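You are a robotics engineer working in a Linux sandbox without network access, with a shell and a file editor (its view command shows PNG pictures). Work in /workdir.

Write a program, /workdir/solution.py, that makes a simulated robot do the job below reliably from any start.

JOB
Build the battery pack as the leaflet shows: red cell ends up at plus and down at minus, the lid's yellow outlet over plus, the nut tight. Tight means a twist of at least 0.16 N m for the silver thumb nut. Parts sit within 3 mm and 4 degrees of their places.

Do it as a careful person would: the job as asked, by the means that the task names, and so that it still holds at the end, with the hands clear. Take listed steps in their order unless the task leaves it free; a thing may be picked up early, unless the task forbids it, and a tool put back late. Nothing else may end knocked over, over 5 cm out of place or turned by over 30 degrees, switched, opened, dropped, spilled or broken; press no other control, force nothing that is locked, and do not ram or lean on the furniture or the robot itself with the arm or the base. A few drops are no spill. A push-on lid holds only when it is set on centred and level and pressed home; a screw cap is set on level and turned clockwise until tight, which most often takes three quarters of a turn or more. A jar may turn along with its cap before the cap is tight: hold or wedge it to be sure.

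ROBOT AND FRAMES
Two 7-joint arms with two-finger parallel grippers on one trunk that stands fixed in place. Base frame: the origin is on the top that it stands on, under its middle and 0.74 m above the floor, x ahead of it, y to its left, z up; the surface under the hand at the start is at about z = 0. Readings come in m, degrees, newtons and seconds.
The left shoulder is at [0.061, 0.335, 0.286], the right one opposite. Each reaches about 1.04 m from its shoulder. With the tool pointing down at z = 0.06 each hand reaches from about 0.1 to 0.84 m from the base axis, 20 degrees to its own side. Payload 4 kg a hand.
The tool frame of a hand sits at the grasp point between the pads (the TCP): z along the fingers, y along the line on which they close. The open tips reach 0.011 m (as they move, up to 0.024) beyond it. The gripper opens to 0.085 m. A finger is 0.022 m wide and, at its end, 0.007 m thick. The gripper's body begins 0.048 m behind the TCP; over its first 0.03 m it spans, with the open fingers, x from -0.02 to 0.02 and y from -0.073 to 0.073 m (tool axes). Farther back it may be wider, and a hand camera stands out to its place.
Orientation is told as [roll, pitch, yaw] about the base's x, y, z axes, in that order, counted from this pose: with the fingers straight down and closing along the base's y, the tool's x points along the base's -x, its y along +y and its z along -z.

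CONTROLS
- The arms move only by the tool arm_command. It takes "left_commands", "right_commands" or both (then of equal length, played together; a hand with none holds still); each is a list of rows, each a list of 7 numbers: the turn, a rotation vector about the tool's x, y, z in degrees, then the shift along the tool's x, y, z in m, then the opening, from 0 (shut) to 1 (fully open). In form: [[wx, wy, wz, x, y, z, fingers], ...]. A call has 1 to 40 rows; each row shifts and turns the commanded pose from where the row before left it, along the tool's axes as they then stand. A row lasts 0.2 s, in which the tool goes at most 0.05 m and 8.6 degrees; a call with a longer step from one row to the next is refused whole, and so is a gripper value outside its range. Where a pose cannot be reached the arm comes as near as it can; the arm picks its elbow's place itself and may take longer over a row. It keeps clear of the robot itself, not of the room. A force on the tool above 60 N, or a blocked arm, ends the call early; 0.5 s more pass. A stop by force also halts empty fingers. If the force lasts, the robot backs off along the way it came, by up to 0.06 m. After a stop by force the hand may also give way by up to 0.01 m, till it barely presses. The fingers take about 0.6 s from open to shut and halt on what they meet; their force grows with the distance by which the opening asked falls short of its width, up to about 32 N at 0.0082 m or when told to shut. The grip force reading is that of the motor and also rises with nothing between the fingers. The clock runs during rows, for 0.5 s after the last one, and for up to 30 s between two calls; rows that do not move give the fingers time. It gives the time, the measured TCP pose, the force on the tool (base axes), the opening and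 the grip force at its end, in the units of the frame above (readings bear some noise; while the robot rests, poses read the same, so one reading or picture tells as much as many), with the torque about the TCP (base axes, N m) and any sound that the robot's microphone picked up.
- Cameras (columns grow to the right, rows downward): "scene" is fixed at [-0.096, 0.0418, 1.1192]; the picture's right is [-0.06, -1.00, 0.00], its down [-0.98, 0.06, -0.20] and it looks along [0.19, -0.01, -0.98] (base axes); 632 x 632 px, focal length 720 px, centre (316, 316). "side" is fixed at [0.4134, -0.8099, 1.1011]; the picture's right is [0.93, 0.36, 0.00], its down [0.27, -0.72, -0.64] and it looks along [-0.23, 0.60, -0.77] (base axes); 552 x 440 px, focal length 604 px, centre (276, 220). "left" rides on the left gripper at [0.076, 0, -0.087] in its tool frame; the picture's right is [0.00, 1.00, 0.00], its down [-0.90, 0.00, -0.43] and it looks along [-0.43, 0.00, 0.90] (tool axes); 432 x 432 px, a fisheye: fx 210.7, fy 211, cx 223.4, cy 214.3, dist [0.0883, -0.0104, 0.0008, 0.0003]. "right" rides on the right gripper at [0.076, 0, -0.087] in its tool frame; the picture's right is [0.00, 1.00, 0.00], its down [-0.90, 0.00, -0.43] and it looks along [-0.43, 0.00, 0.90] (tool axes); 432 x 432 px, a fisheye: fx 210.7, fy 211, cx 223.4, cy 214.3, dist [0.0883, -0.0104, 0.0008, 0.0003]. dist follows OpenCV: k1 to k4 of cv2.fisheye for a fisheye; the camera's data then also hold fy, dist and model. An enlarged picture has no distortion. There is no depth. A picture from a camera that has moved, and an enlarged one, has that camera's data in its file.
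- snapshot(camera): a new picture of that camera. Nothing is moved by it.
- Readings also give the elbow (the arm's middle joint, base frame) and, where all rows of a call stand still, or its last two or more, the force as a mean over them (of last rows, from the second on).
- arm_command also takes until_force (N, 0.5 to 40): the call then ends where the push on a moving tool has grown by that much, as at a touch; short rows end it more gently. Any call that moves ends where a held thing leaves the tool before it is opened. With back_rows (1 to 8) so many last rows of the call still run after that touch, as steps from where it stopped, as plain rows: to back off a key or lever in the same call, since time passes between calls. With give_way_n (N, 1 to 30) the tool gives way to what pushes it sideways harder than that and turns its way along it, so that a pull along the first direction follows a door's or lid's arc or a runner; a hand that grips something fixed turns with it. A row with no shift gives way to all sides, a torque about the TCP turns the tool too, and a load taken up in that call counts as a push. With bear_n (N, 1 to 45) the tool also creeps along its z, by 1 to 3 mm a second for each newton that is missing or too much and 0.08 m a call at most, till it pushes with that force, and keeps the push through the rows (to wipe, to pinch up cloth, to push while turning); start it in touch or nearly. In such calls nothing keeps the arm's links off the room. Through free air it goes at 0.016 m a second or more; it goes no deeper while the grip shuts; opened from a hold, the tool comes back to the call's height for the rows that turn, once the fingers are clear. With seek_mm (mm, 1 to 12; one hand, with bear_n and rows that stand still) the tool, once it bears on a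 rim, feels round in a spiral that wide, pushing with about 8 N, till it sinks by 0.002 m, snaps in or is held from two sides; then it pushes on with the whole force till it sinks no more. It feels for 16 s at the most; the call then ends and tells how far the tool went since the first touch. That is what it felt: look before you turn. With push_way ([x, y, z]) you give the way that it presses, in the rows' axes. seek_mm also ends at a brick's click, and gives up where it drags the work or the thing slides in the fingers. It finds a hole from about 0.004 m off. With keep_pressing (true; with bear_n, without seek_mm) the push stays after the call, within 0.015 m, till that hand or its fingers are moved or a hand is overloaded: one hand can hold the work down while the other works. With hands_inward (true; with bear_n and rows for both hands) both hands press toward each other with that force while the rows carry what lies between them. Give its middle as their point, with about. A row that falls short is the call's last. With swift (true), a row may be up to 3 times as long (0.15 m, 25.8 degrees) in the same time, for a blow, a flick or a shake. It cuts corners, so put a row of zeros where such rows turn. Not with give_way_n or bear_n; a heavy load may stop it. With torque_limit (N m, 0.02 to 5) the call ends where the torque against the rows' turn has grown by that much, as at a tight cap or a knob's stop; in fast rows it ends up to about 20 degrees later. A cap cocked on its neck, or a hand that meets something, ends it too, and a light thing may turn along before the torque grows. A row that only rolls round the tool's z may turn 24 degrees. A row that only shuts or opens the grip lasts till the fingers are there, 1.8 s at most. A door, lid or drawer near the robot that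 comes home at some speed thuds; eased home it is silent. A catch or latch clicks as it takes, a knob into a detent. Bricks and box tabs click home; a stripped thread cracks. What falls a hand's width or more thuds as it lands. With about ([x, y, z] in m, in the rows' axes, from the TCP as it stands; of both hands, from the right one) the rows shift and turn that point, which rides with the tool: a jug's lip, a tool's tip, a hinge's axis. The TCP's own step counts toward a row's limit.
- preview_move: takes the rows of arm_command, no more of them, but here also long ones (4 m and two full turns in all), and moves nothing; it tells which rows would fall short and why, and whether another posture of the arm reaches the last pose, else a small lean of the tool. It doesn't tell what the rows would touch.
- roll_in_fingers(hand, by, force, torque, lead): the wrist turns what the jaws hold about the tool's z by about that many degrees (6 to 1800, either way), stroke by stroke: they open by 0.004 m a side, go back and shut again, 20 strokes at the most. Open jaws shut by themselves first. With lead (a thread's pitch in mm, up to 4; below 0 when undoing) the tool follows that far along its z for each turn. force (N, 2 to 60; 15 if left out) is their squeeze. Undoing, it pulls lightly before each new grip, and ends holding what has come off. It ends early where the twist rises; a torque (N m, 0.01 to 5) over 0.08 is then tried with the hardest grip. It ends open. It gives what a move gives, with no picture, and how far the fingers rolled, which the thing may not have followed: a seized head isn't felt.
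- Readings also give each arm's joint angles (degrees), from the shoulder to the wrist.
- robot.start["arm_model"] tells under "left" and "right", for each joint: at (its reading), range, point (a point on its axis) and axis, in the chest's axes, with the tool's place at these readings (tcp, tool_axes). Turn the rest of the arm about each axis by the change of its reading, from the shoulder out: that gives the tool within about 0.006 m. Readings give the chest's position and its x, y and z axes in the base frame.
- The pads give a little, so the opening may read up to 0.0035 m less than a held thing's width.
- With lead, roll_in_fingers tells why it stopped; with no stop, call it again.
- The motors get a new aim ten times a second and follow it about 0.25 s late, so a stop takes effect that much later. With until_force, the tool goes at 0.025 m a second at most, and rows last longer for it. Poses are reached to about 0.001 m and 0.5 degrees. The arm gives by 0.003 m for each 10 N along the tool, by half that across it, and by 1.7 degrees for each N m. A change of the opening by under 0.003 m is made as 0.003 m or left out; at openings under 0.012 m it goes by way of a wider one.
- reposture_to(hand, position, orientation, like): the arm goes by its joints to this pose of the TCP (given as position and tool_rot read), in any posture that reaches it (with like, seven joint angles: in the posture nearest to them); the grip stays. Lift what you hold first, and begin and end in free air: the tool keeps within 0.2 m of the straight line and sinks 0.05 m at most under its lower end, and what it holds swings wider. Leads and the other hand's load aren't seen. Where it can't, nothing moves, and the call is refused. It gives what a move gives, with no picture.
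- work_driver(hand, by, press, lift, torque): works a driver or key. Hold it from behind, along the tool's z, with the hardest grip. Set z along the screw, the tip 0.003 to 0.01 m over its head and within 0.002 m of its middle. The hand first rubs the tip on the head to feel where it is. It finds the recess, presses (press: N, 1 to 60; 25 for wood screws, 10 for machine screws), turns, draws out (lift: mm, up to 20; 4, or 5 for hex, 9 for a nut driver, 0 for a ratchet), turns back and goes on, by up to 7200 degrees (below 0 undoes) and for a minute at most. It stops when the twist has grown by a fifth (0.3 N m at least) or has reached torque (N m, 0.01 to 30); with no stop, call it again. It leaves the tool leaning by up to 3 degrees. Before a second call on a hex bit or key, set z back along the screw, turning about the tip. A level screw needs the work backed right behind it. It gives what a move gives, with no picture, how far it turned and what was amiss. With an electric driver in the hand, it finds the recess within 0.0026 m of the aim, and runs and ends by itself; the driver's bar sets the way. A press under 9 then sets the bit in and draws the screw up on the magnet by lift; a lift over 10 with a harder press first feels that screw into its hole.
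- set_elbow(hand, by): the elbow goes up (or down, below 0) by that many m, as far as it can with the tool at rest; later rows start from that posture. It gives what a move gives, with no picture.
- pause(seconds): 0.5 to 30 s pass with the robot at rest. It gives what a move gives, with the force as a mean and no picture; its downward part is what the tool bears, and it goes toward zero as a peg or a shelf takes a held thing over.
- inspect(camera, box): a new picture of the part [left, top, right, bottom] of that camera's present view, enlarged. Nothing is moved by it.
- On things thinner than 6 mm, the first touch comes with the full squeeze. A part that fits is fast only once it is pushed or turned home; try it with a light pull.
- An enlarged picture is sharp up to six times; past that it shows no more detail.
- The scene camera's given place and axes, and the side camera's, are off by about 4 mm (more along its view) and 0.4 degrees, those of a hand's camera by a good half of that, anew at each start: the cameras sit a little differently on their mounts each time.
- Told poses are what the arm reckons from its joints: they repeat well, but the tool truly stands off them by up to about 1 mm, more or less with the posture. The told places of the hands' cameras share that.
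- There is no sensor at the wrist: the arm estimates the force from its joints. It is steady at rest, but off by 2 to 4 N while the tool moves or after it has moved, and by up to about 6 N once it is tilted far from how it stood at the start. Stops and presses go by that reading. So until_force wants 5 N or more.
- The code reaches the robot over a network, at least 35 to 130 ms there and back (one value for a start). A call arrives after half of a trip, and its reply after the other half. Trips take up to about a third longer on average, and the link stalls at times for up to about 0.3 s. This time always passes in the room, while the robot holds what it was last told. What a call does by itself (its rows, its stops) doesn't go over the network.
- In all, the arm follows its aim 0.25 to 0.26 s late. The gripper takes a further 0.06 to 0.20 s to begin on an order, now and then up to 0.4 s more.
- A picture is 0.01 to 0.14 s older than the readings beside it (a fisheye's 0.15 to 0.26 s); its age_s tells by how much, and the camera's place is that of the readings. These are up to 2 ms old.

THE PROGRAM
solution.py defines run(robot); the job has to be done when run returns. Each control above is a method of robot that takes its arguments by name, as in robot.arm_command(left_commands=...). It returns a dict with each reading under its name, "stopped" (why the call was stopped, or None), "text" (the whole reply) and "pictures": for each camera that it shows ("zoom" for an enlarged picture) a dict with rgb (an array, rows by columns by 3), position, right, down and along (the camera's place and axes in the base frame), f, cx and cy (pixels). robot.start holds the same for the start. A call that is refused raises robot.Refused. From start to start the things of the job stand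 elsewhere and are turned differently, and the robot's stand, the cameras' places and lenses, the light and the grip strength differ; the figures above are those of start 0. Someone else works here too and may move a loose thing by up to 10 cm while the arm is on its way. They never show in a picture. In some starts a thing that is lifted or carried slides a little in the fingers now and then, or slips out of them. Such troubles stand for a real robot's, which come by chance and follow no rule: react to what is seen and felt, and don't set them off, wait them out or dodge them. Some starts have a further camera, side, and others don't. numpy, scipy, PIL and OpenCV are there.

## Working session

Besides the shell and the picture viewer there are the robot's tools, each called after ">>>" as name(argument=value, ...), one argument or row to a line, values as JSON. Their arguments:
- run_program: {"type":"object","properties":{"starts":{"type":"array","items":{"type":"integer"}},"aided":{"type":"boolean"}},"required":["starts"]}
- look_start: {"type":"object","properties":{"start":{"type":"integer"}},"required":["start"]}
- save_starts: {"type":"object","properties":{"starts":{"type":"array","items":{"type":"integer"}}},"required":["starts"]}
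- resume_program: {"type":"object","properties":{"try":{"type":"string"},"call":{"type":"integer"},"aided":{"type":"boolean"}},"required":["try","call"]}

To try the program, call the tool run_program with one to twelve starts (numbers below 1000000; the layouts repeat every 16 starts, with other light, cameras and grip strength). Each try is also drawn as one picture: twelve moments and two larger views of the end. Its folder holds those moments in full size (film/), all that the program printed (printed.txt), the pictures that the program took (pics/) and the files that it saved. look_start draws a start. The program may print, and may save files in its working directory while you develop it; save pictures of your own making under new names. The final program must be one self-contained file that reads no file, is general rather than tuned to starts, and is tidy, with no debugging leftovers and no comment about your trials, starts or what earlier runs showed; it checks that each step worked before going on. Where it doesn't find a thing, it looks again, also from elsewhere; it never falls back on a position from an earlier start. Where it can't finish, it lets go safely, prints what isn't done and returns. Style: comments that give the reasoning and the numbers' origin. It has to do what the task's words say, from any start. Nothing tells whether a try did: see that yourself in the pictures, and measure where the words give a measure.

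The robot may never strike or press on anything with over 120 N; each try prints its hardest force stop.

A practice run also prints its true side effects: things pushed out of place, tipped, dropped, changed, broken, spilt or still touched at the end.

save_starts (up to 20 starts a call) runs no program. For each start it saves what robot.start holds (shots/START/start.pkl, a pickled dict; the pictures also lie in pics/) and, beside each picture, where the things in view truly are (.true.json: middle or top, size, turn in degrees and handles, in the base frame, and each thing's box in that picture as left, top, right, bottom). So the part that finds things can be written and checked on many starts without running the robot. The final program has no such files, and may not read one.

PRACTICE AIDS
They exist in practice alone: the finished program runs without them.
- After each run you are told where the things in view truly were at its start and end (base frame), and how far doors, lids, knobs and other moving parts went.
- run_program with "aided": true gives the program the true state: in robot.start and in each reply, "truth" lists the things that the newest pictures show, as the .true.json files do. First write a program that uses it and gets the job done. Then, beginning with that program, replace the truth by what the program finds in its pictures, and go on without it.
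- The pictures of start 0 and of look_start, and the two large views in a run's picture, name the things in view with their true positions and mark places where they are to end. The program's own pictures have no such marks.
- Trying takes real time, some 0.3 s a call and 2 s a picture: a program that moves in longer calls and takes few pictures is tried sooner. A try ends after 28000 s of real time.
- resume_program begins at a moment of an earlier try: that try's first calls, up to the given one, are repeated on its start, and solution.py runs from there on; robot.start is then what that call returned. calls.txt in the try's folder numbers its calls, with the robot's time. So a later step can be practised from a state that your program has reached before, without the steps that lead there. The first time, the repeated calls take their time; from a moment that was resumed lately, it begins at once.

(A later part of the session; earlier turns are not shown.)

```bash
cd /workdir && cat dev/src/00_head.py dev/src/10_models.py dev/src/20_vision.py
```

```text
"""Build the battery pack: four cells, the spacer, the lid and the thumb nut.

Each part is found by fitting a model of it to the pictures, looked at again
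from close by, gripped, measured in the fingers and only then set in. A part
that has fallen over, or cannot be taken straight, is first set down the right
way up on a free spot. Lengths are in metres and angles in degrees; a pose is a
4 x 4 matrix, in the base frame unless it says otherwise.
"""
import dataclasses
import functools
import heapq
import itertools

import cv2
import numpy as np
from scipy.optimize import least_squares
from scipy.spatial.transform import Rotation

# ------------------------------------------------------------------ geometry

X, Y, Z = np.eye(3)
norm = np.linalg.norm
inv = np.linalg.inv


def unit(v):
    return v / (norm(v, axis=-1, keepdims=True) + 1e-12)


def turn(axis, degrees):
    """The rotation by so many degrees (one number or several) about a unit axis."""
    return Rotation.from_rotvec(np.multiply.outer(degrees, axis), degrees=True).as_matrix()


def turn_vector(rotation):
    return Rotation.from_matrix(rotation).as_rotvec(degrees=True)


def angle(a, b):
    return np.degrees(np.arctan2(norm(np.cross(a, b)), a @ b))


def swing(a, b):
    """The least rotation that takes direction a to direction b."""
    return turn(unit(np.cross(a, b)), angle(a, b))


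def wrapped(degrees):
    return (degrees + 180) % 360 - 180


def pose(place=(0, 0, 0), rotation=np.eye(3)):
    """A pose, or a stack of poses from stacks of places or rotations."""
    place, rotation = np.asarray(place, float), np.asarray(rotation, float)
    out = np.zeros(np.broadcast_shapes(place.shape[:-1], rotation.shape[:-2]) + (4, 4))
    out[..., :3, :3], out[..., :3, 3], out[..., 3, 3] = rotation, place, 1
    return out


def carried(frame, points):
    return np.asarray(points) @ frame[:3, :3].T + frame[:3, 3]


def shifted(frame, by):
    return pose(by) @ frame


def nudged(frame, step, axes=np.eye(3)):
    """The pose shifted by step[:3] and turned about its origin by step[3:], in the given axes."""
    rotation = Rotation.from_rotvec(step[..., 3:] @ axes.T, degrees=True).as_matrix()
    return pose(frame[:3, 3] + step[..., :3] @ axes.T, rotation @ frame[:3, :3])


def bearing(v):
    return np.degrees(np.arctan2(v[1], v[0]))


def apart(a, b):
    """The level distance between two poses."""
    return norm(a[:2, 3] - b[:2, 3])


def corners(low, high):
    return np.array(list(itertools.product(*zip(low, high))), float)


# -------------------------------------------------------------------- models
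# Sizes are those of the parts, as measured in enlarged pictures. A model's
# origin is the middle of its main body, and z points up in the finished pack.

COLOURS = ("red", "green", "blue", "yellow", "orange", "black", "grey", "silver", "white", "wood")

CELL_RADIUS, CELL_HALF = 0.0105, 0.035
BAR_HALF_LENGTH, BAR_HALF_WIDTH = 0.0565, 0.014   # shell, spacer and lid share one outline
HOLES = (0.042, 0.0175, -0.0175, -0.042)          # along the row, from the outer plus
SHELL_TOP, SHELL_FOOT, POST_TOP = 0.034, 0.004, 0.094
RACK_TOP, RACK_HOLES = 0.030, (-0.069, -0.023, 0.023, 0.069)
LEAFLET_LEAN = 30


def steps(half, spacing):
    """The middles of equal pieces of -half..half, each about `spacing` long."""
    count = max(1, round(2 * half / spacing))
    return ((np.arange(count) + 0.5) / count * 2 - 1) * half


def around(count):
    return turn(Z, (np.arange(count) + 0.5) * 360 / count) @ X


class Model:
    """What a thing looks like (coloured spots and edge points) and how it can lie.

    A round model is always rolled about its z till its x faces the camera, so
    that its outline runs along its +y and -y sides.
    """

    def __init__(self, name, keys, low, high, least=0.4, is_round=False, spacing=0.004, grain=0.001):
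        self.name, self.keys, self.is_round = name, keys, is_round   # keys: its telling colours
        self.least = least   # the match from which it is believed; plain things need a higher one
        self.spacing, self.grain = spacing, grain   # of its points; of the pixels it is sought in
        self.low, self.high = np.array(low), np.array(high)
        self.spots = np.empty((0, 8))    # point, normal, weight, colour
        self.edges = np.empty((0, 13))   # point, tangent, the two faces' normals, length
        self.rests = []                  # (its direction that points up, its origin's height)

    def paint(self, colour, points, normals, area):
        rows = np.empty((len(points), 8))
        rows[:, :3], rows[:, 3:6] = points, normals
        rows[:, 6:] = area / len(points), COLOURS.index(colour)
        self.spots = np.vstack([self.spots, rows])

    def trace(self, points, tangents, face, other_face, length):
        rows = np.empty((len(points), 13))
        rows[:, :3], rows[:, 3:6], rows[:, 6:9], rows[:, 9:12] = points, tangents, face, other_face
        rows[:, 12] = length / len(points)
        self.edges = np.vstack([self.edges, rows])

    def patch(self, colour, middle, u, v, normal, stress=1.0, holes=()):
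        """A rectangle middle +- u +- v, less round holes given as (x, radius)."""
        spacing = 1.5 * self.spacing
        points = np.array([middle + a * unit(u) + b * unit(v)
                           for a in steps(norm(u), spacing) for b in steps(norm(v), spacing)])
        area = 4 * norm(u) * norm(v) * stress / len(points)
        for x, radius in holes:
            points = points[np.hypot(points[:, 0] - x, points[:, 1]) > radius + 0.001]
        self.paint(colour, points, normal, area * len(points))

    def block(self, colour, middle, half, stress=1.0, holes=(), rounding=0.003):
        """A box with rounded corners; the holes run through it along z."""
        for i, j, k in ((0, 1, 2), (1, 2, 0), (2, 0, 1)):
            a, b, c = np.eye(3)[[i, j, k]]
            for side in (-1, 1):
                self.patch(colour, middle + side * half[k] * c, half[i] * a, half[j] * b,
                           side * c, stress, holes if k == 2 else ())
            if k < 2:
                along = steps(half[k] - rounding, self.spacing)
                for s, t in itertools.product((-1, 1), repeat=2):
                    line = middle + s * half[i] * a + t * half[j] * b + np.outer(along, c)
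                    self.trace(line, c, s * a, t * b, 2 * half[k])

    def rim(self, middle, radius, normal, outer=False, stress=1.0):
        """A circle in a face; an outer rim also shows from the side."""
        out = around(int(np.clip(2 * np.pi * radius / self.spacing * 1.5, 12, 24)))
        self.trace(middle + radius * out, np.cross(Z, out), normal, out if outer else normal,
                   2 * np.pi * radius * stress)

    def ring(self, colour, middle, inner, outer, normal, stress=1.0):
        self.paint(colour, middle + (inner + outer) / 2 * around(10), normal,
                   np.pi * (outer ** 2 - inner ** 2) * stress)

    def mantle(self, colour, radius, z0, z1, stress=1.0):
        """The half of a cylinder's side that faces the camera, with its outline."""
        middle, half = (z0 + z1) / 2, (z1 - z0) / 2
        out = turn(Z, np.array([-50.0, -17, 17, 50])) @ X
        for z in middle + steps(half, 0.008):
            self.paint(colour, radius * out + z * Z, out, 2.5 * radius * min(0.008, 2 * half) * stress)
        for side in (-1, 1):
            line = side * radius * Y + np.outer(middle + steps(half, self.spacing), Z)
            self.trace(line, Z, unit(side * Y + 2 * X), unit(side * Y - 2 * X), 2 * half)


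def cell_model():
    """z points to the red end, which has a 14 mm band and the smaller metal disc."""
    r, h = CELL_RADIUS, CELL_HALF
    m = Model("cell", ("green", "red"), (-r, -r, -h), (r, r, h), is_round=True)
    m.mantle("green", r, -h, h - 0.014)
    m.mantle("red", r, h - 0.014, h, stress=2)
    m.ring("red", h * Z, 0.005, r, Z, stress=2)
    m.ring("green", -h * Z, 0.008, r, -Z, stress=2)
    m.ring("silver", -h * Z, 0, 0.008, -Z, stress=0.5)
    for side, disc in ((1, 0.0043), (-1, 0.008)):
        m.rim(side * (h - 0.0005) * Z, r + 0.0001, side * Z, outer=True)
        m.rim(side * h * Z, disc, side * Z)
    out = around(20)
    m.trace((h - 0.014) * Z + r * out, np.cross(Z, out), out, out, 2 * np.pi * r)
    m.rests = [(Z, h), (-Z, h), (X, r)]
    return m


def spacer_model():
    half = np.array([BAR_HALF_LENGTH, BAR_HALF_WIDTH, 0.0055])
    m = Model("spacer", ("blue",), -half, half)
    m.block("blue", np.zeros(3), half, holes=[(x, 0.0115) for x in HOLES] + [(0, 0.003)])
    for side in (-1, 1):
        for x in HOLES:
            m.rim([x, 0, side * half[2]], 0.0117, side * Z)
        m.rim(side * half[2] * Z, 0.00315, side * Z)
    m.rests = [(Z, half[2]), (Y, half[1]), (X, half[0])]
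    return m


def lid_model():
    """x points to the yellow outlet."""
    half = np.array([BAR_HALF_LENGTH, BAR_HALF_WIDTH, 0.007])
    m = Model("lid", ("grey",), -half, half + 0.008 * Z, 0.5)
    m.block("grey", np.zeros(3), half)
    # Nothing dark shows at the outlet, nor on the white lettering.
    x, y = m.spots[:, :2].T
    m.spots = m.spots[(m.spots[:, 5] < 0.5) | ((x < 0.036) & ((x > -0.018) | (abs(y) > 0.004)))]
    m.block("yellow", np.array([0.047, 0, 0.011]), np.array([0.004, 0.008, 0.004]),
            stress=5, rounding=0.001)
    m.spots = m.spots[(m.spots[:, 2] < 0) | (m.spots[:, 5] > -0.5)]
    for side in (-1, 1):
        m.rim(side * half[2] * Z, 0.0032, side * Z, stress=2)
    for x in HOLES:   # the pockets for the cells, black on black
        m.rim([x, 0, -half[2]], 0.0108, -Z, stress=0.3)
    # Upside down it rests on the outlet and the far end: 8 mm over 100 mm.
    m.rests = [(Z, half[2]), (turn(Y, -4.5) @ -Z, 0.0115), (Y, half[1]), (-Y, half[1]),
               (X, half[0]), (-X, half[0])]
    return m


def nut_model():
    """A knurled disc with a boss underneath."""
    r, boss, hole = 0.0123, 0.007, 0.00325
    top, under, foot = 0.0055, -0.0045, -0.0105
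    m = Model("nut", ("silver",), (-r, -r, foot), (r, r, top), 0.7, is_round=True, spacing=0.003, grain=0.0007)
    m.ring("silver", top * Z, 0.004, 0.008, Z)
    m.ring("silver", top * Z, 0.008, r, Z)
    m.ring("black", top * Z, 0, 0.002, Z, stress=6)
    m.ring("silver", under * Z, boss, r, -Z)
    m.ring("silver", foot * Z, hole, boss, -Z)
    m.ring("black", foot * Z, 0, 0.002, -Z, stress=6)
    m.mantle("silver", r, under, top)
    m.rim((top - 0.0003) * Z, r, Z, outer=True)
    m.rim(under * Z, r - 0.0002, -Z, outer=True, stress=0.5)
    m.rim(top * Z, hole, Z, stress=2)
    m.rim(foot * Z, boss, -Z)
    m.rim(foot * Z, hole, -Z, stress=2)
    # It can also lie on the edges of boss and disc together.
    m.rests = [(Z, -foot), (-Z, top), (X, r), (turn(Y, 48) @ Z, 0.0122)]
    return m


def shell_model():
    """The origin is the middle of the top face; an orange plate holds it."""
    low, high = (-BAR_HALF_LENGTH, -BAR_HALF_WIDTH, SHELL_FOOT - SHELL_TOP), (BAR_HALF_LENGTH, BAR_HALF_WIDTH, 0)
    m = Model("shell", ("orange",), low, high)
    m.patch("white", np.zeros(3), BAR_HALF_LENGTH * X, BAR_HALF_WIDTH * Y, Z,
            holes=[(x, 0.011) for x in HOLES] + [(0, 0.005)])
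    for x in HOLES:   # the lower edge of the chamfer shows best
        m.rim([x, 0, -0.0013], 0.0108, Z)
    for side in (-1, 1):
        m.trace(side * BAR_HALF_WIDTH * Y + np.outer(steps(0.052, 0.004), X), X, -side * Y, -side * Y, 0.1)
        m.trace(side * BAR_HALF_LENGTH * X + np.outer(steps(0.010, 0.004), Y), Y, -side * X, -side * X, 0.02)
        m.patch("orange", [side * 0.069, 0, low[2]], 0.006 * X, 0.012 * Y, Z)
        m.patch("orange", [0, side * 0.021, low[2]], 0.06 * X, 0.003 * Y, Z, stress=0.5)
    m.rests = [(Z, SHELL_TOP)]
    return m


def rack_model():
    half = np.array([0.09, 0.022, RACK_TOP / 2])
    m = Model("rack", ("wood",), -half, half, 0.55, spacing=0.005)
    m.block("wood", np.zeros(3), half, holes=[(x, 0.012) for x in RACK_HOLES])
    for x in RACK_HOLES:
        m.rim([x, 0, half[2]], 0.011, Z)
    m.rests = [(Z, half[2])]
    return m


def leaflet_model():
    """The origin is the middle of the printed face; what props it up lies behind, in -z."""
    half = np.array([0.21, 0.1485, 0.0005])
    m = Model("leaflet", ("white",), (-0.21, -0.1485, -0.16), half, spacing=0.015, grain=0.004)
    m.patch("white", np.zeros(3), half[0] * X, half[1] * Y, Z, stress=0.05)
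    for side in (-1, 1):   # the margins are blank
        m.patch("white", side * 0.205 * X, 0.004 * X, half[1] * Y, Z)
        m.trace(side * half[0] * X + np.outer(steps(half[1], 0.012), Y), Y, Z, unit(side * X - 9 * Z), 0.3)
    m.patch("white", -0.144 * Y, half[0] * X, 0.004 * Y, Z)
    m.trace(-half[1] * Y + np.outer(steps(half[0], 0.012), X), X, Z, unit(-Y - 9 * Z), 0.6)
    m.rests = [(turn(X, LEAFLET_LEAN - 90) @ Z, 0.132)]
    return m


CELL, SPACER, LID, NUT = cell_model(), spacer_model(), lid_model(), nut_model()
SHELL, RACK, LEAFLET = shell_model(), rack_model(), leaflet_model()
OUTLET = Model("outlet", ("yellow",), (0, 0, 0), (0.008, 0.016, 0.008))


@dataclasses.dataclass(eq=False)
class Thing:
    model: Model
    pose: np.ndarray
    match: float = 1.0    # how well its picture agreed with the model, 0 to 1
    floor: float = -1.0   # the height under which a hole hides it

    @property
    def place(self):
        return self.pose[:3, 3]

    @property
    def up(self):
        """Its own direction that now points up."""
        return self.pose[2, :3]


# -------------------------------------------------------------------- vision


def over(value, level, width):
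    """A soft test of value > level."""
    return np.clip((value - level) / width + 0.5, 0, 1)


def colour_maps(rgb):
    """How well each pixel agrees with each of COLOURS.

    The log ratios u = red / green and v = blue / green hardly change with the
    light. They are near (1.2, -0.1) for red, (0.65, -0.65) orange, (-0.7, -0.6)
    green, (-0.6, 0.3) the spacer, (-0.2, 0.1) the mat, (0.1, -1.2) yellow and
    (0.15, -0.3) wood; the limits lie about halfway between neighbours. Glare
    pales red and blue, and so does shade with blue, so there the limits ease.
    """
    red, green, blue = np.moveaxis(np.log(rgb + 10), -1, 0)
    u, v, level = red - green, blue - green, rgb.max(axis=-1)
    neutral = over(v - u, -0.26, 0.14) * over(u - v, -0.2, 0.14) * over(u + v, -0.25, 0.2) * over(-u, -0.25, 0.2)
    maps = dict(
        red=over(u + (level - 180).clip(0) / 250, 0.5, 0.3) * over(u + 1.8 * v, 0.15, 0.4),
        green=over(-u, 0.2, 0.2) * over(-v, 0.15, 0.2),
        blue=over(v - u, np.interp(level, (40, 120, 200), (0.42, 0.62, 0.33)), 0.2) * over(v, 0.08, 0.1),
        yellow=over(-v, 0.65, 0.3) * over(-u, -0.32, 0.15) * over(u, -0.15, 0.1) * over(level, 90, 40),
        orange=over(u, 0.42, 0.15) * over(-u - 1.8 * v, -0.15, 0.4),
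        black=over(-level, -90, 50),
        grey=neutral * over(-level, -175, 50),   # the black lid, also in glare
< truncated lines 347-454 >
...eturn v * self.size[0] + u, image

    def rate(self, model, poses, floor=-1.0, thin=1):
        """Agreement, 0 to 1, of the model's colours and edges with the picture at each pose."""
        poses = facing(model, poses, self.eye).astype(np.float32)
        matrices = self.matrix.astype(np.float32) @ poses
        eye = np.einsum("nji,nj->ni", poses[:, :3, :3], self.eye.astype(np.float32) - poses[:, :3, 3])

        def frontal(points, normals):
            return (eye @ normals.T - (points * normals).sum(1)) / norm(eye, axis=1, keepdims=True)

        def mean(points, index, weight, value):
            # What is hidden is mostly forgiven, up to about half of the whole.
            weight = weight * (poses[:, 2, :3] @ points.T + poses[:, 2, 3:] > floor)
            seen = weight * self.shown.take(index)
            whole = weight.sum(1) + 1e-12
            return (seen * value).sum(1) / np.maximum(0.75 * seen.sum(1) + 0.25 * whole, 0.65 * whole)

        spots = model.spots[::thin].astype(np.float32)
        index, _ = self.locate(matrices, spots[:, :3])
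        value = self.colours.take(index + spots[:, 7].astype(np.intp) * self.shown.size)
        cosine = np.maximum(frontal(spots[:, :3], spots[:, 3:6]), 0)
        weight = spots[:, 6] * cosine
        if model is NUT:   # polished metal is only sure to be bright where it mirrors the ceiling
            up = poses[:, 2, :3]
            rising = 2 * cosine * (up @ spots[:, 3:6].T) - (up * unit(eye)).sum(1, keepdims=True)
            weight = weight * np.clip(0.5 + 2 * rising, 0.1, 1)
        colour = mean(spots[:, :3], index, weight, value)

        edges = model.edges[::thin].astype(np.float32)
        points = edges[:, :3]
        index, image = self.locate(matrices, points)
        along = matrices[..., :3] @ edges[:, 3:6].T
        du, dv = ((along[:, i] * image[:, 2] - image[:, i] * along[:, 2]) for i in (0, 1))
        length = du * du + dv * dv + 1e-12
        value = (self.field[0].take(index) * (du * du - dv * dv) + self.field[1].take(index) * 2 * du * dv) / length
        one, other = frontal(points, edges[:, 6:9]) > 0, frontal(points, edges[:, 9:12]) > 0
        # On the outline, where only one face shows, the model's colour has to end.
        beyond, _ = self.locate(matrices, points + model.spacing * unit(edges[:, 6:9] + edges[:, 9:12]))
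        value = value - 0.7 * (one != other) * self.colours[COLOURS.index(model.keys[0])].take(beyond)
        outline = mean(points, index, (one | other) * edges[:, 12] * np.sqrt(length), value)
        return colour * (0.2 + 0.8 * outline)

    def seeds(self, model, most):
        """Pixels of the view at which the model's key colours stand out on its scale."""
        key = self.colours[[COLOURS.index(name) for name in model.keys]].max(0) * self.shown
        size = model.high - model.low
        sigma = 0.25 * np.sqrt(size.max() * np.median(size)) / self.pixel
        contrast = blurred(key, sigma) - blurred(key, 2.5 * sigma)
        span = 2 * int(0.7 * sigma) + 3
        v, u = np.nonzero((contrast >= cv2.dilate(contrast, np.ones((span, span)))) & (contrast > 0.03))
        order = np.argsort(-contrast[v, u])[:most]
        return (np.c_[u, v, np.ones(len(u))][order] @ inv(self.shrink).T)[:, :2]


def facing(model, poses, eye):
    """The poses, with a round model rolled to face the camera."""
    if not model.is_round:
        return poses
    axis, toward = poses[..., :3, 2], eye - poses[..., :3, 3]
    side = unit(np.cross(axis, toward + 1e-7 * X))
    return pose(poses[..., :3, 3], np.stack([np.cross(side, axis), side, axis], axis=-1))


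def resting(up):
    """A rotation that makes the direction `up` point up."""
    return turn(X, 180) if up[2] < -0.9999 else swing(up, Z)


def search(view, thing, spread, axes=np.eye(3), grounded=False):
    """The best pose near the thing's; `spread` is the doubt in its three shifts and turns.

    A cloud of guesses is rated, and the next cloud is drawn more narrowly
    round the best few. In a wide search the first clouds are rated on a
    smeared copy of the picture, where a near miss still counts. A grounded
    guess is lowered till it touches the table.
    """
    model, spread = thing.model, np.array(spread, float)
    random = np.random.default_rng(0)
    any_way, wide = spread[5] >= 180, spread[0] > 0.005
    count = 200 if not spread[3:].any() else 1200 if wide and not model.is_round else 600
    guesses = random.normal(0, spread, (count, 6))
    guesses[0] = 0
    width = np.minimum(spread, 30) / 2.5
    for rank in range(7):
        poses = nudged(thing.pose, guesses, axes)
        if grounded:
            poses[:, 2, 3] = -(poses[:, 2, :3] @ model.edges[:, :3].T).min(1)
        layer = view.layer(model.grain, smear=2 * model.grain * (wide and rank < 3))
        match = layer.rate(model, poses, thing.floor, thin=3 if rank < 4 else 1)
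        order = np.argsort(-match)
        if rank == 3 and match[order[0]] < 0.12:
            break
        best = guesses[order[:max(2, 20 - 4 * rank)]]
        fresh = best[random.integers(len(best), size=count // (3 if rank < 3 else 6))]
        guesses = np.vstack([best, fresh + random.normal(0, width, fresh.shape)])
        if any_way and not model.is_round:
            # A long part also fits fairly well end for end, or a hole further along.
            slide = np.r_[poses[order[0], :2, 0], np.zeros(4)] * spread[0]
            guesses = np.vstack([guesses, best + [0, 0, 0, 0, 0, 180],
                                 best[0] + np.outer(np.linspace(-4, 4, 61), slide)])
        width = width * 0.6
    return Thing(model, poses[order[0]], match[order[0]], thing.floor)


def inside(thing, point, margin=0.0):
    """Whether the point lies over or under a level thing's outline."""
    local = carried(inv(thing.pose), point)[:2]
    return np.all(local > thing.model.low[:2] - margin) and np.all(local < thing.model.high[:2] + margin)


def distinct(things):
    """The best of each group of matches that claim the same room."""
    kept = []
    for thing in sorted(things, key=lambda t: -t.match):
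        if not any(clash(thing, other) for other in kept):
            kept.append(thing)
    return kept


def spine(thing):
    """Points along a thing's longest axis."""
    size = thing.model.high - thing.model.low
    return carried(thing.pose, np.outer(np.linspace(-0.4, 0.4, 9), size * (size == size.max())))


def clash(a, b):
    if a.model is b.model is LEAFLET:
        return apart(a.pose, b.pose) < 0.35
    gaps = norm(spine(a)[:, None] - spine(b)[None], axis=2)
    return gaps.min() < (0.017 if a.model is b.model else 0.011) or apart(a.pose, b.pose) < 0.012


def detect(view, model, supports=(), expected=(), most=12):
    """Matches of the model in the view, best first.

    Each seed is tried in every way that the model can rest, on the table and
    on or in those `supports` (thing, height of its top, depth of its holes)
    that lie under it.
    """
    size = (model.high - model.low).max()
    found = []
    layer = view.layer(model.grain)
    seeds = [*layer.seeds(model, most), *(view.project(place)[0] for place in expected)]
    if model is RACK:   # it is the colour of the table, but the cells in it stand out
        seeds += [*layer.seeds(CELL, 5)]
    if model is LID:    # shadows are as dark, but its outlet stands out
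        seeds += [*layer.seeds(OUTLET, 2)]
    for pixel in seeds:
        trials = []
        for (up, height), (holder, top, depth) in itertools.product(model.rests, [(None, 0, 0), *supports]):
            sunk = model is CELL and up[2] != 0 and depth > 0
            place = view.at_height(pixel, height + top - sunk * depth)
            if holder is None or inside(holder, place, 0.02):
                start = Thing(model, pose(place, resting(up)), floor=top if sunk else -1)
                any_way = not (model.is_round and abs(up[2]) == 1)
                trial = search(view, start, (0.15 * size, 0.15 * size, 0, 0, 0, 180 * any_way))
                if (inside(holder, trial.place) if holder else
                        not any(inside(other, trial.place, -0.003) for other, _, _ in supports)):
                    trials.append(trial)
        # From afar a nut looks much the same however it lies; the usual way goes first.
        found += sorted(trials, key=lambda t: -t.match - 0.05 * (abs(t.up[2]) > 0.99))[:1]
    return distinct(found)


def detect_leaflets(view, shell):
    """Leaflets stand behind the work and face the robot; arms and wall are as white, so no seeds."""
    (up, height), = LEAFLET.rests
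    guesses = [Thing(LEAFLET, pose([shell.place[0] + 0.27, shell.place[1] + dy, height], turn(Z, -90) @ resting(up)))
               for dy in np.arange(-0.8, 0.81, 0.1)]
    return distinct([search(view, guess, (0.05, 0.05, 0, 0, 0, 8)) for guess in guesses])


def find_edges(view, model, at, reach, floor, mount):
    """The model's visible edge points, the picture's edges within `reach` of them, and their normals."""
    points, tangents = carried(at, model.edges[:, :3]), model.edges[:, 3:6] @ at[:3, :3].T
    toward = unit(view.eye - points)
    frontal = np.maximum(*[(model.edges[:, i:i + 3] @ at[:3, :3].T * toward).sum(1) for i in (6, 9)])
    keep = ((frontal > 0.02) & (points[:, 2] > floor) & view.shows(points)
            & (norm(np.cross(tangents, toward), axis=1) > 0.15))
    if not keep.any():
        return np.empty((0, 3)), np.empty((0, 2)), np.empty((0, 2))
    pixels = view.project(points[keep], mount)
    along = unit(view.project(points[keep] + 1e-4 * tangents[keep], mount) - pixels)
    across = along[:, ::-1] * [1, -1]
    reach = max(reach / view.pixel, 1.5)
    offsets = np.arange(-reach - 1.5, reach + 1.6, 0.5)
    profile = 0
    for slide in (-1.5, 0, 1.5):
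        line = (pixels + slide * along)[:, None] + offsets[:, None] * across[:, None]
        profile = profile + cv2.remap(view.tones, line.astype(np.float32), None, cv2.INTER_CUBIC) / 3
    slope, offsets = norm(profile[:, 4:] - profile[:, :-4], axis=2), offsets[2:-2]
    # Of several edges the strong and near one is taken; a parabola gives its exact place.
    peak = (slope[:, 1:-1] >= slope[:, :-2]) & (slope[:, 1:-1] > slope[:, 2:]) & (slope[:, 1:-1] > 0.06)
    worth = peak * np.sqrt(slope[:, 1:-1]) * np.exp(-(offsets[1:-1] / reach) ** 2)
    index, rows = worth.argmax(1) + 1, np.arange(len(pixels))
    a, b, c = (slope[rows, index + i] for i in (-1, 0, 1))
    offset = offsets[index] + 0.25 * (a - c) / np.minimum(a - 2 * b + c, -1e-9)
    good = worth.max(1) > 0
    return model.edges[keep, :3][good], (pixels + offset[:, None] * across)[good], across[good]


def snugness(view, thing):
    """How many of the thing's edge points lie within about 0.25 mm of an edge in the picture."""
    at = facing(thing.model, thing.pose, view.eye)
    points, pixels, across = find_edges(view, thing.model, at, 0.0005, thing.floor, np.eye(4))
    error = ((view.project(carried(at, points)) - pixels) * across).sum(1) * view.pixel
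    return np.exp(-(error / 0.00025) ** 2).sum()


def fit(thing, views, doubt, axes=np.eye(3), mount_doubt=np.zeros(6), reach=0.003, guides=()):
    """The thing moved till its edges lie on those of the pictures, and the camera's correction.

    `doubt` tells how far it may be off in each of the three shifts and turns,
    in `axes`; `mount_doubt` the same for the camera on its mount. Where the views
    disagree at first, `guides` gives the pose at which each one shows the thing.
    """
    model, doubts = thing.model, np.r_[doubt, mount_doubt]
    free = doubts > 0
    start = facing(model, thing.pose, views[0].eye)

    def unpack(values):
        step = np.zeros(12)
        step[free] = values * doubts[free]
        return nudged(start, step[:6], axes), nudged(np.eye(4), step[6:])

    def misfit(values, found, noise):
        at, mount = unpack(values)
        parts = [values]
        for view, (points, pixels, across) in zip(views, found):
            # Edge errors are mostly shared, so that a picture counts as some 20
            # measurements; Cauchy's loss mutes the edges of other things.
            error = ((view.project(carried(at, points), mount) - pixels) * across).sum(1)
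            error = error / max(noise / view.pixel, 0.4)
            parts.append(np.sign(error) * np.sqrt(np.log1p(error ** 2) * 20 / max(len(error), 20)))
        return np.concatenate(parts)

    values = np.zeros(free.sum())
    for window in np.geomspace(reach, reach / 4, 4):
        at, mount = unpack(values)
        found = [find_edges(view, model, guide, window, thing.floor, mount)
                 for view, guide in zip(views, guides or [at] * len(views))]
        values = least_squares(misfit, values, args=(found, 0.003 if guides else window / 5), max_nfev=8).x
        guides = ()
    at, mount = unpack(values)
    return Thing(model, at, thing.match, thing.floor), mount


class Camera:
    """A fixed camera, or that of a hand."""

    def __init__(self, robot, name, blinds, arm=None):
        self.robot, self.name, self.blinds, self.arm = robot, name, blinds, arm
        self.data = robot.start["pictures"][name]
        self.frame = camera_frame(self.data)
        if arm:
            self.frame = inv(arm.tool) @ self.frame
        self.mount, self.gains = np.eye(4), np.ones(3)   # corrections, found at the shell

    def look(self, focus, half):
        """An enlarged view of what lies within `half` of the focus, or None if that is out of sight."""
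        data = self.data
        x, y, z = carried(inv(self.arm.tool @ self.frame if self.arm else self.frame), focus)
        off_axis = np.arctan2(np.hypot(x, y), z)
        radius = np.tan(min(off_axis, 1.5))
        if data.get("model") == "fisheye":
            radius = off_axis * (1 + np.polyval([*data["dist"][::-1], 0], off_axis ** 2))
        middle = np.array([data["cx"], data["cy"]]) + data["f"] * radius * unit(np.array([x, y]))
        size = np.array(data["rgb"].shape[1::-1])
        span = min(2 * data["f"] * np.arctan(half / norm([x, y, z])), size.min())
        if np.any(abs(middle - size / 2) > size / 2 + span / 4):
            return None
        corner = np.clip(middle - span / 2, 0, size - span)
        return self.enlarged([*corner, *(corner + span)], focus)

    def look_wide(self):
        """All that a fixed camera sees."""
        along = self.frame[:3, 2]
        focus = self.frame[:3, 3] - along * self.frame[2, 3] / min(along[2], -0.2)
        return self.enlarged([0, 0, *self.data["rgb"].shape[1::-1]], focus)

    def enlarged(self, box, focus):
        picture = self.robot.inspect(camera=self.name, box=[int(edge) for edge in box])["pictures"]["zoom"]
        if self.arm:   # its told place can be 1 mm off that of the tool, which is what the hand is steered by
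            picture = dict(picture, position=carried(self.arm.tool, self.frame[:3, 3]))
        return View(picture, focus, self.mount, self.gains, self.blinds())
```

```bash
cd /workdir && sed -n 25,140p dev/src/20_vision.py
```

```text
        yellow=over(-v, 0.65, 0.3) * over(-u, -0.32, 0.15) * over(u, -0.15, 0.1) * over(level, 90, 40),
        orange=over(u, 0.42, 0.15) * over(-u - 1.8 * v, -0.15, 0.4),
        black=over(-level, -90, 50),
        grey=neutral * over(-level, -175, 50),   # the black lid, also in glare
        silver=neutral * over(level, 85, 50),
        white=neutral * over(level, 125, 60),
        wood=over(u - v, 0.25, 0.14) * over(-u, -0.45, 0.15) * over(u, 0.02, 0.08))
    return np.stack([maps[name] for name in COLOURS]).astype(np.float32)


def blurred(image, sigma):
    return cv2.GaussianBlur(image, (0, 0), sigma)


def camera_frame(picture):
    axes = np.array([picture["right"], picture["down"], picture["along"]]).T
    return pose(picture["position"], Rotation.from_matrix(axes).as_matrix())


class View:
    """A pinhole picture and its camera; `focus` is the point whose distance sets the scale."""

    def __init__(self, picture, focus, mount=np.eye(4), gains=(1, 1, 1), blinds=()):
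        self.rgb, self.focus = np.float32(picture["rgb"]) * np.float32(gains), np.asarray(focus, float)
        self.frame = camera_frame(picture) @ mount
        self.lens = np.array([[picture["f"], 0, picture["cx"]], [0, picture["f"], picture["cy"]], [0, 0, 1]])
        self.eye = self.frame[:3, 3]
        self.pixel = (self.focus - self.eye) @ self.frame[:3, 2] / picture["f"]   # metres
        self.tones = blurred(np.log(self.rgb + 25), 0.8)
        # Pixels that the robot itself covers, and those at the border, tell nothing.
        self.shown = np.zeros(self.rgb.shape[:2], np.uint8)
        self.shown[2:-2, 2:-2] = 1
        self.layers = {}
        for points in blinds:
            self.hide(points)

    def hide(self, points):
        """Leaves out what lies behind the convex body with these corners."""
        cv2.fillConvexPoly(self.shown, cv2.convexHull(self.project(points).astype(np.int32)), 0)
        self.layers.clear()

    def matrix(self, mount=np.eye(4)):
        return self.lens @ inv(self.frame @ mount)[:3]

    def project(self, points, mount=np.eye(4)):
        matrix = self.matrix(mount)
        image = np.atleast_2d(points) @ matrix[:, :3].T + matrix[:, 3]
        return image[:, :2] / np.maximum(image[:, 2:], 0.005)

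    def shows(self, points):
        height, width = self.shown.shape
        u, v = np.rint(np.clip(self.project(points), 0, [width - 1, height - 1])).astype(int).T
        return self.shown[v, u] > 0

    def at_height(self, pixel, z):
        ray = self.frame[:3, :3] @ inv(self.lens) @ [*pixel, 1]
        return self.eye + ray * (z - self.eye[2]) / min(ray[2], -1e-3)

    def match(self, thing):
        return self.layer(thing.model.grain).rate(thing.model, thing.pose[None], thing.floor)[0]

    def colour(self, name, points):
        layer = self.layer(0.001)
        index, _ = layer.locate(layer.matrix[None], points)
        return layer.colours[COLOURS.index(name)].take(index).mean()

    def balance(self, shell):
        """The gains that make the shell's top the slightly warm white that it is."""
        spots = SHELL.spots[SHELL.spots[:, 7] == COLOURS.index("white"), :3]
        pixels = np.float32(self.project(carried(shell.pose, spots)))
        samples = cv2.remap(self.rgb, pixels[None], None, cv2.INTER_NEAREST)[0]
        white = samples[samples[:, 2] >= np.median(samples[:, 2])].mean(0) + 1
        return np.clip(np.array([1.02, 1, 0.95]) * white[1] / white, 0.85, 1.18)

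    def layer(self, grain, smear=0.0):
        """The colour maps and the edge field, at `grain` metres a pixel if the picture is finer."""
        if (grain, smear) not in self.layers:
            self.layers[grain, smear] = Layer(self, min(1.0, self.pixel / grain), smear)
        return self.layers[grain, smear]


class Layer:
    """A view made ready for rating many poses at once."""

    def __init__(self, view, scale, smear):
        size = max(8, round(view.rgb.shape[1] * scale)), max(8, round(view.rgb.shape[0] * scale))
        rgb = cv2.resize(view.rgb, size, interpolation=cv2.INTER_AREA)
        sx, sy = size[0] / view.rgb.shape[1], size[1] / view.rgb.shape[0]
        self.shrink = np.array([[sx, 0, (sx - 1) / 2], [0, sy, (sy - 1) / 2], [0, 0, 1]])
        self.matrix, self.eye, self.size = self.shrink @ view.matrix(), view.eye, size
        self.pixel = view.pixel / sx
        self.shown = cv2.resize(view.shown, size, interpolation=cv2.INTER_NEAREST).astype(np.float32)
        self.shown[[0, -1]] = self.shown[:, [0, -1]] = 0
        self.colours = colour_maps(rgb)
        # Edges are kept as vectors of twice their angle, so that either polarity
        # counts alike, and level off with contrast, so that faint ones count too.
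        tones = blurred(np.log(rgb + 25), 0.6)
        gx, gy = (cv2.Sobel(tones, cv2.CV_32F, *order, scale=1 / 8) for order in ((1, 0), (0, 1)))
        field = np.stack([(gy * gy - gx * gx).mean(-1), (-2 * gx * gy).mean(-1)])
        self.field = field / ((gx * gx + gy * gy).mean(-1) + 0.035 ** 2)
        if smear:
            sigma = smear / self.pixel
            self.colours = np.stack([blurred(plane, sigma) for plane in self.colours])
            self.field = np.stack([blurred(plane, sigma) for plane in self.field]) * float(np.hypot(1, sigma / 1.5))

    def locate(self, matrices, points):
        """Flat pixel indices of the points under each matrix, and their homogeneous places."""
        image = matrices[..., :3] @ points.T + matrices[..., 3:]
        depth = np.maximum(image[:, 2], 0.005)
        u = np.clip(image[:, 0] / depth + 0.5, 0, self.size[0] - 1).astype(np.intp)
        v = np.clip(image[:, 1] / depth + 0.5, 0, self.size[1] - 1).astype(np.intp)
        return v * self.size[0] + u, image

    def rate(self, model, poses, floor=-1.0, thin=1):
        """Agreement, 0 to 1, of the model's colours and edges with the picture at each pose."""
        poses = facing(model, poses, self.eye).astype(np.float32)
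```

```bash
cd /workdir && cat dev/src/30_arm.py
```

```text
# ---------------------------------------------------------------------- arms

FINGERS_DOWN = np.diag([-1.0, 1, -1])
FULL_OPENING = 0.085
PAD_HALF = 0.011           # half the width of a finger
WRIST = 0.31               # from the TCP back to the wrist's middle, as in the arm's model
UPPER_ARM, FOREARM = 0.42, 0.315
CARRY_HEIGHT = 0.108       # hand and load travel above the post, the highest thing on the mat
LIFTS = (0.03, 0.07, 0.13, 0.2)   # extra height for a way that would dip or pass too near something


class Setback(Exception):
    """A try at a step has come to nothing; the step is taken up anew."""


def tip_length(width):
    """How far the fingertips reach beyond the TCP at this opening."""
    return np.interp(width, [0, 0.03, 0.045, 0.065, 0.085], [0.024, 0.023, 0.0215, 0.0175, 0.011])


def finger_boxes(width):
    """Tip, finger and links of either side, as (low, high) corners in the tool frame."""
    gap, tip = width / 2, tip_length(width)
    boxes = [((-PAD_HALF, gap, tip - 0.007), (PAD_HALF, gap + 0.0075, tip)),
             ((-PAD_HALF, gap, tip - 0.037), (PAD_HALF, gap + 0.015, tip - 0.007)),
             ((-0.0195, gap + 0.002, -0.048), (0.0195, gap + 0.031, tip - 0.033))]
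    return boxes + [((x0, -y0, z0), (x1, -y1, z1)) for (x0, y0, z0), (x1, y1, z1) in boxes]


BODY_BOXES = [((-0.020, -0.068, -0.100), (0.020, 0.068, -0.048)),    # palm and knuckles
              ((-0.038, -0.040, -0.170), (0.038, 0.040, -0.080)),    # motor
              ((0.040, -0.016, -0.122), (0.096, 0.016, -0.080)),     # camera
              ((-0.056, -0.020, -0.122), (-0.030, 0.020, -0.083)),   # its plug
              ((0.030, -0.046, -0.168), (0.075, 0.046, -0.142)),     # the wrist's sensor
              ((-0.042, -0.042, -0.360), (0.042, 0.042, -0.170))]    # wrist


def skin(box, spacing, margin):
    """Points on a box's faces, each with the distance that it is to keep from things."""
    lines = [np.linspace(a, b, 2 + int(abs(b - a) / spacing)) for a, b in zip(*box)]
    points = np.array(list(itertools.product(*lines)))
    points = points[(np.isclose(points, box[0]) | np.isclose(points, box[1])).any(1)]
    return np.c_[points, np.full(len(points), margin)]


BODY_SKIN = np.vstack([skin(box, 0.022, 0.005) for box in BODY_BOXES])


@functools.cache
def hand_skin(width):
    return np.vstack([skin(box, 0.009, 0.0005) for box in finger_boxes(width)] + [BODY_SKIN])


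class Room:
    """What is in the way: boxes and upright cylinders, each as (pose, low, high, is round)."""

    def __init__(self, solids):
        low, high = (np.array([solid[i] for solid in solids], float) for i in (1, 2))
        self.inverse = inv(np.array([solid[0] for solid in solids]) @ pose((low + high) / 2))
        self.half = abs(high - low)[:, :, None] / 2
        self.is_round = np.array([solid[3] for solid in solids])

    def distance(self, points):
        """Each point's distance from the nearest solid; below 0 inside."""
        local = self.inverse[:, :3, :3] @ points.T + self.inverse[:, :3, 3:]
        radial = np.hypot(local[self.is_round, 0], local[self.is_round, 1])
        local[self.is_round, 0], local[self.is_round, 1] = radial, 0
        excess = abs(local) - self.half
        return (norm(np.maximum(excess, 0), axis=1) + np.minimum(excess.max(1), 0)).min(0)

    def clearance(self, tool, outline):
        """The room to spare round the outline at this pose of the tool; below 0 where it does not fit."""
        points = carried(tool, outline[:, :3])
        if np.any(points[:, 2] < outline[:, 3]):
            return -1.0
        return (self.distance(points) - outline[:, 3]).min()


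def lowest(tool, outline):
    return carried(tool, outline[:, :3])[:, 2].min()


def solid(thing):
    return thing.pose, thing.model.low, thing.model.high, thing.model.is_round


def tool_pose(place, yaw, lean=np.zeros(3)):
    """Fingers down, turned by `yaw`, then leaned by a level rotation vector."""
    return pose(place, Rotation.from_rotvec(lean, degrees=True).as_matrix() @ turn(Z, yaw) @ FINGERS_DOWN)


def yaw_of(tool):
    upright = tool[:3, :3] @ FINGERS_DOWN
    return np.degrees(np.arctan2(upright[1, 0] - upright[0, 1], upright[0, 0] + upright[1, 1]))


def straight(start, end, stride=0.03):
    """Poses from start to end, the short way, no further apart than a row may go."""
    step = np.r_[end[:3, 3] - start[:3, 3], turn_vector(end[:3, :3] @ start[:3, :3].T)]
    count = int(max(norm(step[:3]) / stride, norm(step[3:]) / 8)) + 1
    return list(nudged(start, np.outer(np.arange(1, count + 1) / count, step)))


@dataclasses.dataclass(eq=False)
class Stop:
    """A place on an arm's way."""
    tool: np.ndarray
    joints: np.ndarray


class Arm:
    """One arm, with the pose that it was last told (`aim`) and what it holds (`load`)."""

    def __init__(self, rig, side):
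        self.rig, self.side = rig, side
        start = rig.robot.start
        foot, hinge = start["arm_model"][side]["point"][:2]
        self.shoulder = np.add(start["chest position"], [foot[0], foot[1], hinge[2]])
        self.joint_ends = np.array(start["arm_model"][side]["range"])[:, 1]
        way = 1 if side == "right" else -1   # the joints about a link's length turn the other way on the left
        self.signs = np.array([way, 1, -way, 1, -way, 1, -way])
        self.aim, self.opening, self.ordered = self.tool, FULL_OPENING, FULL_OPENING
        self.load = None    # a Thing, with its pose in the tool frame
        self.shell = None   # the shell as this arm reckons it, once it has looked
        self.dead_ends = []   # joint angles just beyond where it has run into something
        self.camera = Camera(rig.robot, side, self.blinds, self)

    def reading(self, name):
        return np.array(self.rig.readings[f"{self.side}_{name}"], float)

    @property
    def tool(self):
        rotation = Rotation.from_euler("xyz", self.reading("tool_rot"), degrees=True).as_matrix()
        return pose(self.reading("position"), rotation @ FINGERS_DOWN)

    def blinds(self):
        """The corners of the parts of the hand that its camera sees."""
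        boxes = finger_boxes(float(self.reading("grip_width"))) + [((-0.02, -0.068, -0.078), (0.02, 0.068, -0.048))]
        return [carried(self.tool, corners(*box)) for box in boxes]

    def outline(self):
        """Points on the hand and its load, in the tool frame."""
        points = hand_skin(round(self.opening, 3))
        return np.vstack([points, load_skin(self.load)]) if self.load else points

    def solids(self):
        """The links and the hand, with 2 cm or so to spare."""
        joints = self.shoulder, self.reading("elbow"), carried(self.tool, -WRIST * Z)
        links = [(pose(a, resting(unit(b - a)).T), (-0.07, -0.07, -0.07), (0.07, 0.07, norm(b - a) + 0.07), True)
                 for a, b in zip(joints, joints[1:])]
        return links + [(self.tool, (-0.085, -0.1, -WRIST), (0.125, 0.1, 0.05), False)]

    # What the arm can reach. The links' small sideways offsets are left out,
    # which puts the tool off by some 6 mm; the robot works out the exact angles.

    def posture(self, tool, like=0):
        """The joint angles for this pose, with the elbow highest and the forearm twisted most nearly `like`."""
        wrist = carried(tool, -WRIST * Z) - self.shoulder
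        bend = np.arccos(np.clip((wrist @ wrist - UPPER_ARM ** 2 - FOREARM ** 2) / (2 * UPPER_ARM * FOREARM), -1, 1))
        pitch = np.radians(angle(Z, wrist)) - np.arctan2(FOREARM * np.sin(bend), UPPER_ARM + FOREARM * np.cos(bend))
        hand = (turn(Z, bearing(wrist)) @ turn(Y, np.degrees(pitch + bend))).T @ tool[:3, :3]
        twist = np.radians(like * self.signs[4])
        way = np.copysign(1, hand[:2, 2] @ [np.cos(twist), np.sin(twist)])   # the wrist can bend either way
        return self.signs * [bearing(wrist), np.degrees(pitch), 0, np.degrees(bend), bearing(way * hand[:, 2]),
                             way * angle(Z, hand[:, 2]), bearing(way * hand[2] * [1, -1, 0])]

    def tools_at(self, joints):
        """The tool's pose for each row of joint angles."""
        rotation, place = np.eye(3), self.shoulder
        for angles, axis, length in zip((joints * self.signs).T, (Z, Y) * 4, (0, UPPER_ARM, 0, FOREARM, 0, 0, WRIST)):
            rotation = rotation @ turn(axis, angles)
            place = place + length * rotation[:, :, 2]
        return pose(place, rotation @ turn(Z, 180))

    def twist(self, tool):
        """How far the last joint is turned anticlockwise from having the camera face away from the shoulder."""
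        return -(self.posture(tool) * self.signs)[6]

    def strain(self, tool):
        """A cost for nearing the joints' ends or a straight wrist; infinite beyond the ends."""
        wrist = carried(tool, -WRIST * Z) - self.shoulder
        if not 0.246 < norm(wrist) < 0.728 or norm(wrist[:2]) < 0.12:   # the elbow's range gives 0.243 to 0.735
            return np.inf
        *_, bend, twist = joints = abs(self.posture(tool))
        if np.any(joints > self.joint_ends - [20, 5, 5, 0, 5, 5, 10]):
            return np.inf
        return (twist / 125) ** 4 + max(0, 0.28 - norm(wrist), norm(wrist) - 0.69) * 30 + max(0, 2 - bend / 10)

    def rows(self, path):
        path = [self.aim, *path]
        moves = [inv(a) @ b for a, b in zip(path, path[1:])]
        order = self.ordered / FULL_OPENING
        return {f"{self.side}_commands": [[*map(float, turn_vector(move[:3, :3])), *map(float, move[:3, 3]), order]
                                          for move in moves]}

    def can_reach(self, tool):
        """Whether the robot knows a posture for this pose that is clear of itself."""
        text = self.rig.robot.preview_move(**self.rows([tool]))["text"]
        return "every row is in reach" in text or "another posture of the arm reaches" in text

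    def hover(self, tool, room, outline):
        """The pose above this one at which the hand may travel: clear of tall things too, if it can be."""
        low = shifted(tool, max(0, CARRY_HEIGHT - lowest(tool, outline)) * Z)
        for lift in np.arange(0, 0.36 - low[2, 3], 0.015):
            above = shifted(low, lift * Z)
            if self.strain(above) == np.inf:
                break
            if room.clearance(above, outline) >= 0.006:
                return above
        return low

    def surroundings(self, room):
        return [room] + [Room(arm.solids()) for arm in self.rig.arms if arm is not self]

    def fits(self, tool, room, outline):
        return self.strain(tool) < np.inf and min(r.clearance(tool, outline) for r in self.surroundings(room)) >= 0

    def leg(self, start, end, rooms, outline):
        """Stops along the way on which all joints turn evenly; none if the hand does not stay high and clear.

        The robot accepts only ways that keep near a straight line, as they do
        while no joint but the last turns by more than 50 degrees.
        """
        change = abs(end.joints - start.joints)
        count = 1 + int(change[:6].max() / 50)
        each = 1 + int(change.max() / 3 / count)
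        joints = np.linspace(start.joints, end.joints, count * each + 1)
        if any(norm(joints - dead_end, axis=1).min() < 12 for dead_end in self.dead_ends):
            return []
        path = self.tools_at(joints)
        path[:, :3, 3] += np.linspace(start.tool[:3, 3] - path[0, :3, 3], end.tool[:3, 3] - path[-1, :3, 3], len(path))
        # The way may be as narrow as its ends are, and as low as its start.
        margins = [min(0.006, *(room.clearance(stop.tool, outline) for stop in (start, end))) - 0.003 for room in rooms]
        floor = min(CARRY_HEIGHT, lowest(start.tool, outline)) - 0.006
        for tool in path:
            if lowest(tool, outline) < floor or any(room.clearance(tool, outline) < margin
                                                    for room, margin in zip(rooms, margins)):
                return []
        return [*map(Stop, path[each:-1:each], joints[each:-1:each]), end]

    def drawn_in(self, tool):
        """A pose on the way to or from this one, with the hand upright in the open space before the shoulder."""
        ahead = np.clip(bearing(tool[:3, 3] - self.shoulder), -50, 50)
        yaw = ahead + 180 + np.clip(self.twist(tool), -90, 90)
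        return tool_pose(self.shoulder + turn(Z, ahead) @ [0.33, 0, 0.07], yaw)

    def route(self, start, goal, room, outline):
        """The stops of the shortest clear way from a stop to a pose, if there is any.

        The way may rise at either end and pass through the space before the shoulder.
        """
        rooms = self.surroundings(room)
        leg = functools.cache(lambda a, b: self.leg(a, b, rooms, outline))

        def stops(tools, like=0):
            return [Stop(tool, self.posture(tool, like)) for tool in tools if self.fits(tool, room, outline)]

        ends = stops([goal])
        choices = [stops([shifted(start.tool, lift * Z) for lift in LIFTS], start.joints[4]),
                   stops([self.drawn_in(start.tool)]), stops([self.drawn_in(goal)]),
                   stops([shifted(goal, lift * Z) for lift in LIFTS])] if ends else []
        ways = [[start, *filter(None, way)] for way in itertools.product(*([None, *vias] for vias in choices), ends)]
        ways.sort(key=lambda way: sum(20 + norm(b.joints - a.joints) for a, b in zip(way, way[1:])))
        for way in ways:
            if all(map(leg, way, way[1:])):
                return sum(map(leg, way, way[1:]), [])
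        return []

    def way_to(self, goal, room, outline):
        return self.route(Stop(self.aim, self.reading("joint angles")), goal, room, outline)

    # Moving.

    def act(self, end, control, **arguments):
        """Makes one call that is to end at this pose, and returns why it was stopped, or None."""
        stopped = self.rig.call(control, **arguments)
        self.aim = self.tool if stopped else end
        if self.load and self.reading("grip_width") < self.opening - 0.005:
            name, self.load = self.load.model.name, None
            raise Setback(f"the {name} slipped out of the fingers")
        return stopped

    def follow(self, path, **options):
        for first in range(0, len(path), 40):
            leg = path[first:first + 40]
            stopped = self.act(leg[-1], "arm_command", **self.rows(leg), **options)
            if stopped:
                return stopped
        return None

    def move(self, path):
        """Follows a path through free air and comes to rest at its end."""
        end = path[-1]
        for _ in range(3):
            # The arm lags by 0.25 s and the pictures by as much again.
            stopped = self.follow(path + [end] * 3)
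            if stopped:
                raise Setback(f"the {self.side} arm was stopped: {stopped}")
            error = np.r_[self.tool[:3, 3] - end[:3, 3], turn_vector(self.tool[:3, :3] @ end[:3, :3].T)]
            if norm(error[:3]) < 0.0012 and norm(error[3:]) < 0.8:
                # Part of the error is chance and part has crept into the aim.
                self.aim = nudged(end, error / 2)
                return
            self.aim = self.tool
            if norm(error[:3]) > 0.02:
                break
            path = straight(self.aim, end)
        raise Setback(f"the {self.side} arm did not reach its goal")

    def swing_to(self, stop, halvings=2):
        """Goes by the joints, which unlike long rows keeps the elbow up; tells whether the robot agreed."""
        angles = Rotation.from_matrix(stop.tool[:3, :3] @ FINGERS_DOWN).as_euler("xyz", degrees=True)
        try:
            stopped = self.act(stop.tool, "reposture_to", hand=self.side, position=stop.tool[:3, 3].tolist(),
                               orientation=angles.tolist(), like=stop.joints.tolist())
        except self.rig.robot.Refused:   # a way that is refused whole may be accepted in halves
            joints = (self.reading("joint angles") + stop.joints) / 2
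            halves = Stop(self.tools_at(joints[None])[0], joints), stop
            return halvings > 0 and all(self.swing_to(half, halvings - 1) for half in halves)
        if stopped:
            joints = self.reading("joint angles")
            self.dead_ends.append(joints + 15 * unit(stop.joints - joints))
            raise Setback(f"the {self.side} arm was stopped: {stopped}")
        return True

    def travel(self, goal, room):
        """Goes to a pose in free air; tells whether there was a way."""
        self.rise(room)
        stops = self.way_to(goal, room, self.outline())
        if not stops or not all(map(self.swing_to, stops)):
            return False
        self.move([goal])
        return True

    def rise(self, room):
        """Goes straight up to where the hand may travel, or as far as the joints let it."""
        above = self.hover(self.aim, room, self.outline())
        if above[2, 3] > self.aim[2, 3] + 0.002:
            stopped = self.follow(straight(self.aim, above, 0.02) + [above])
            if stopped:
                raise Setback(f"the {self.side} arm was stopped: {stopped}")
            self.aim = self.tool

    def lower(self, goal, force=9):
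        """Goes down to the goal, gently, or till it meets something; tells whether it did meet."""
        met = self.follow(straight(self.aim, goal, 0.01), until_force=force) is not None
        if met:   # the aim stays on the way down
            self.aim = shifted(goal, (self.tool[2, 3] - goal[2, 3]) * Z)
        return met

    def press(self, path, force=12, **options):
        """Follows the path while bearing down; 12 N is twice the most by which the force reading errs."""
        self.follow(path, bear_n=force, push_way=(-self.aim[2, :3]).tolist(), **options)
        self.aim = self.tool

    def set_fingers(self, width):
        if width > 0:
            self.load = None
        self.opening = self.ordered = min(width, FULL_OPENING)
        self.follow([self.aim] * 3)

    def grip(self, width):
        """Shuts the fingers; tells whether they stopped on something of that width."""
        self.set_fingers(0)
        self.opening = width
        return -0.004 < self.reading("grip_width") - width < 0.002


def load_skin(load):
    points = skin((load.model.low, load.model.high), 0.02, 0.0)
    return np.c_[carried(load.pose, points[:, :3]), points[:, 3]]


class Rig:
    """The robot, with its latest readings."""

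    def __init__(self, robot):
        self.robot, self.readings = robot, robot.start
        self.arms = [Arm(self, "right"), Arm(self, "left")]
        self.cameras = [Camera(robot, name, self.blinds) for name in ("scene", "side")
                        if name in robot.start["pictures"]]

    def blinds(self):
        """The corners of boxes that lie within the arms' links."""
        cube, boxes = corners([-0.03] * 3, [0.03] * 3), []
        for arm in self.arms:
            joints = [arm.shoulder * [1, 1, 0], arm.shoulder, arm.reading("elbow"),
                      *carried(arm.tool, [-WRIST * Z, -0.06 * Z])]
            boxes += [np.vstack([a + cube, b + cube]) for a, b in zip(joints, joints[1:])]
        return boxes

    def call(self, control, **arguments):
        self.readings = getattr(self.robot, control)(**arguments)
        return self.readings["stopped"]
```

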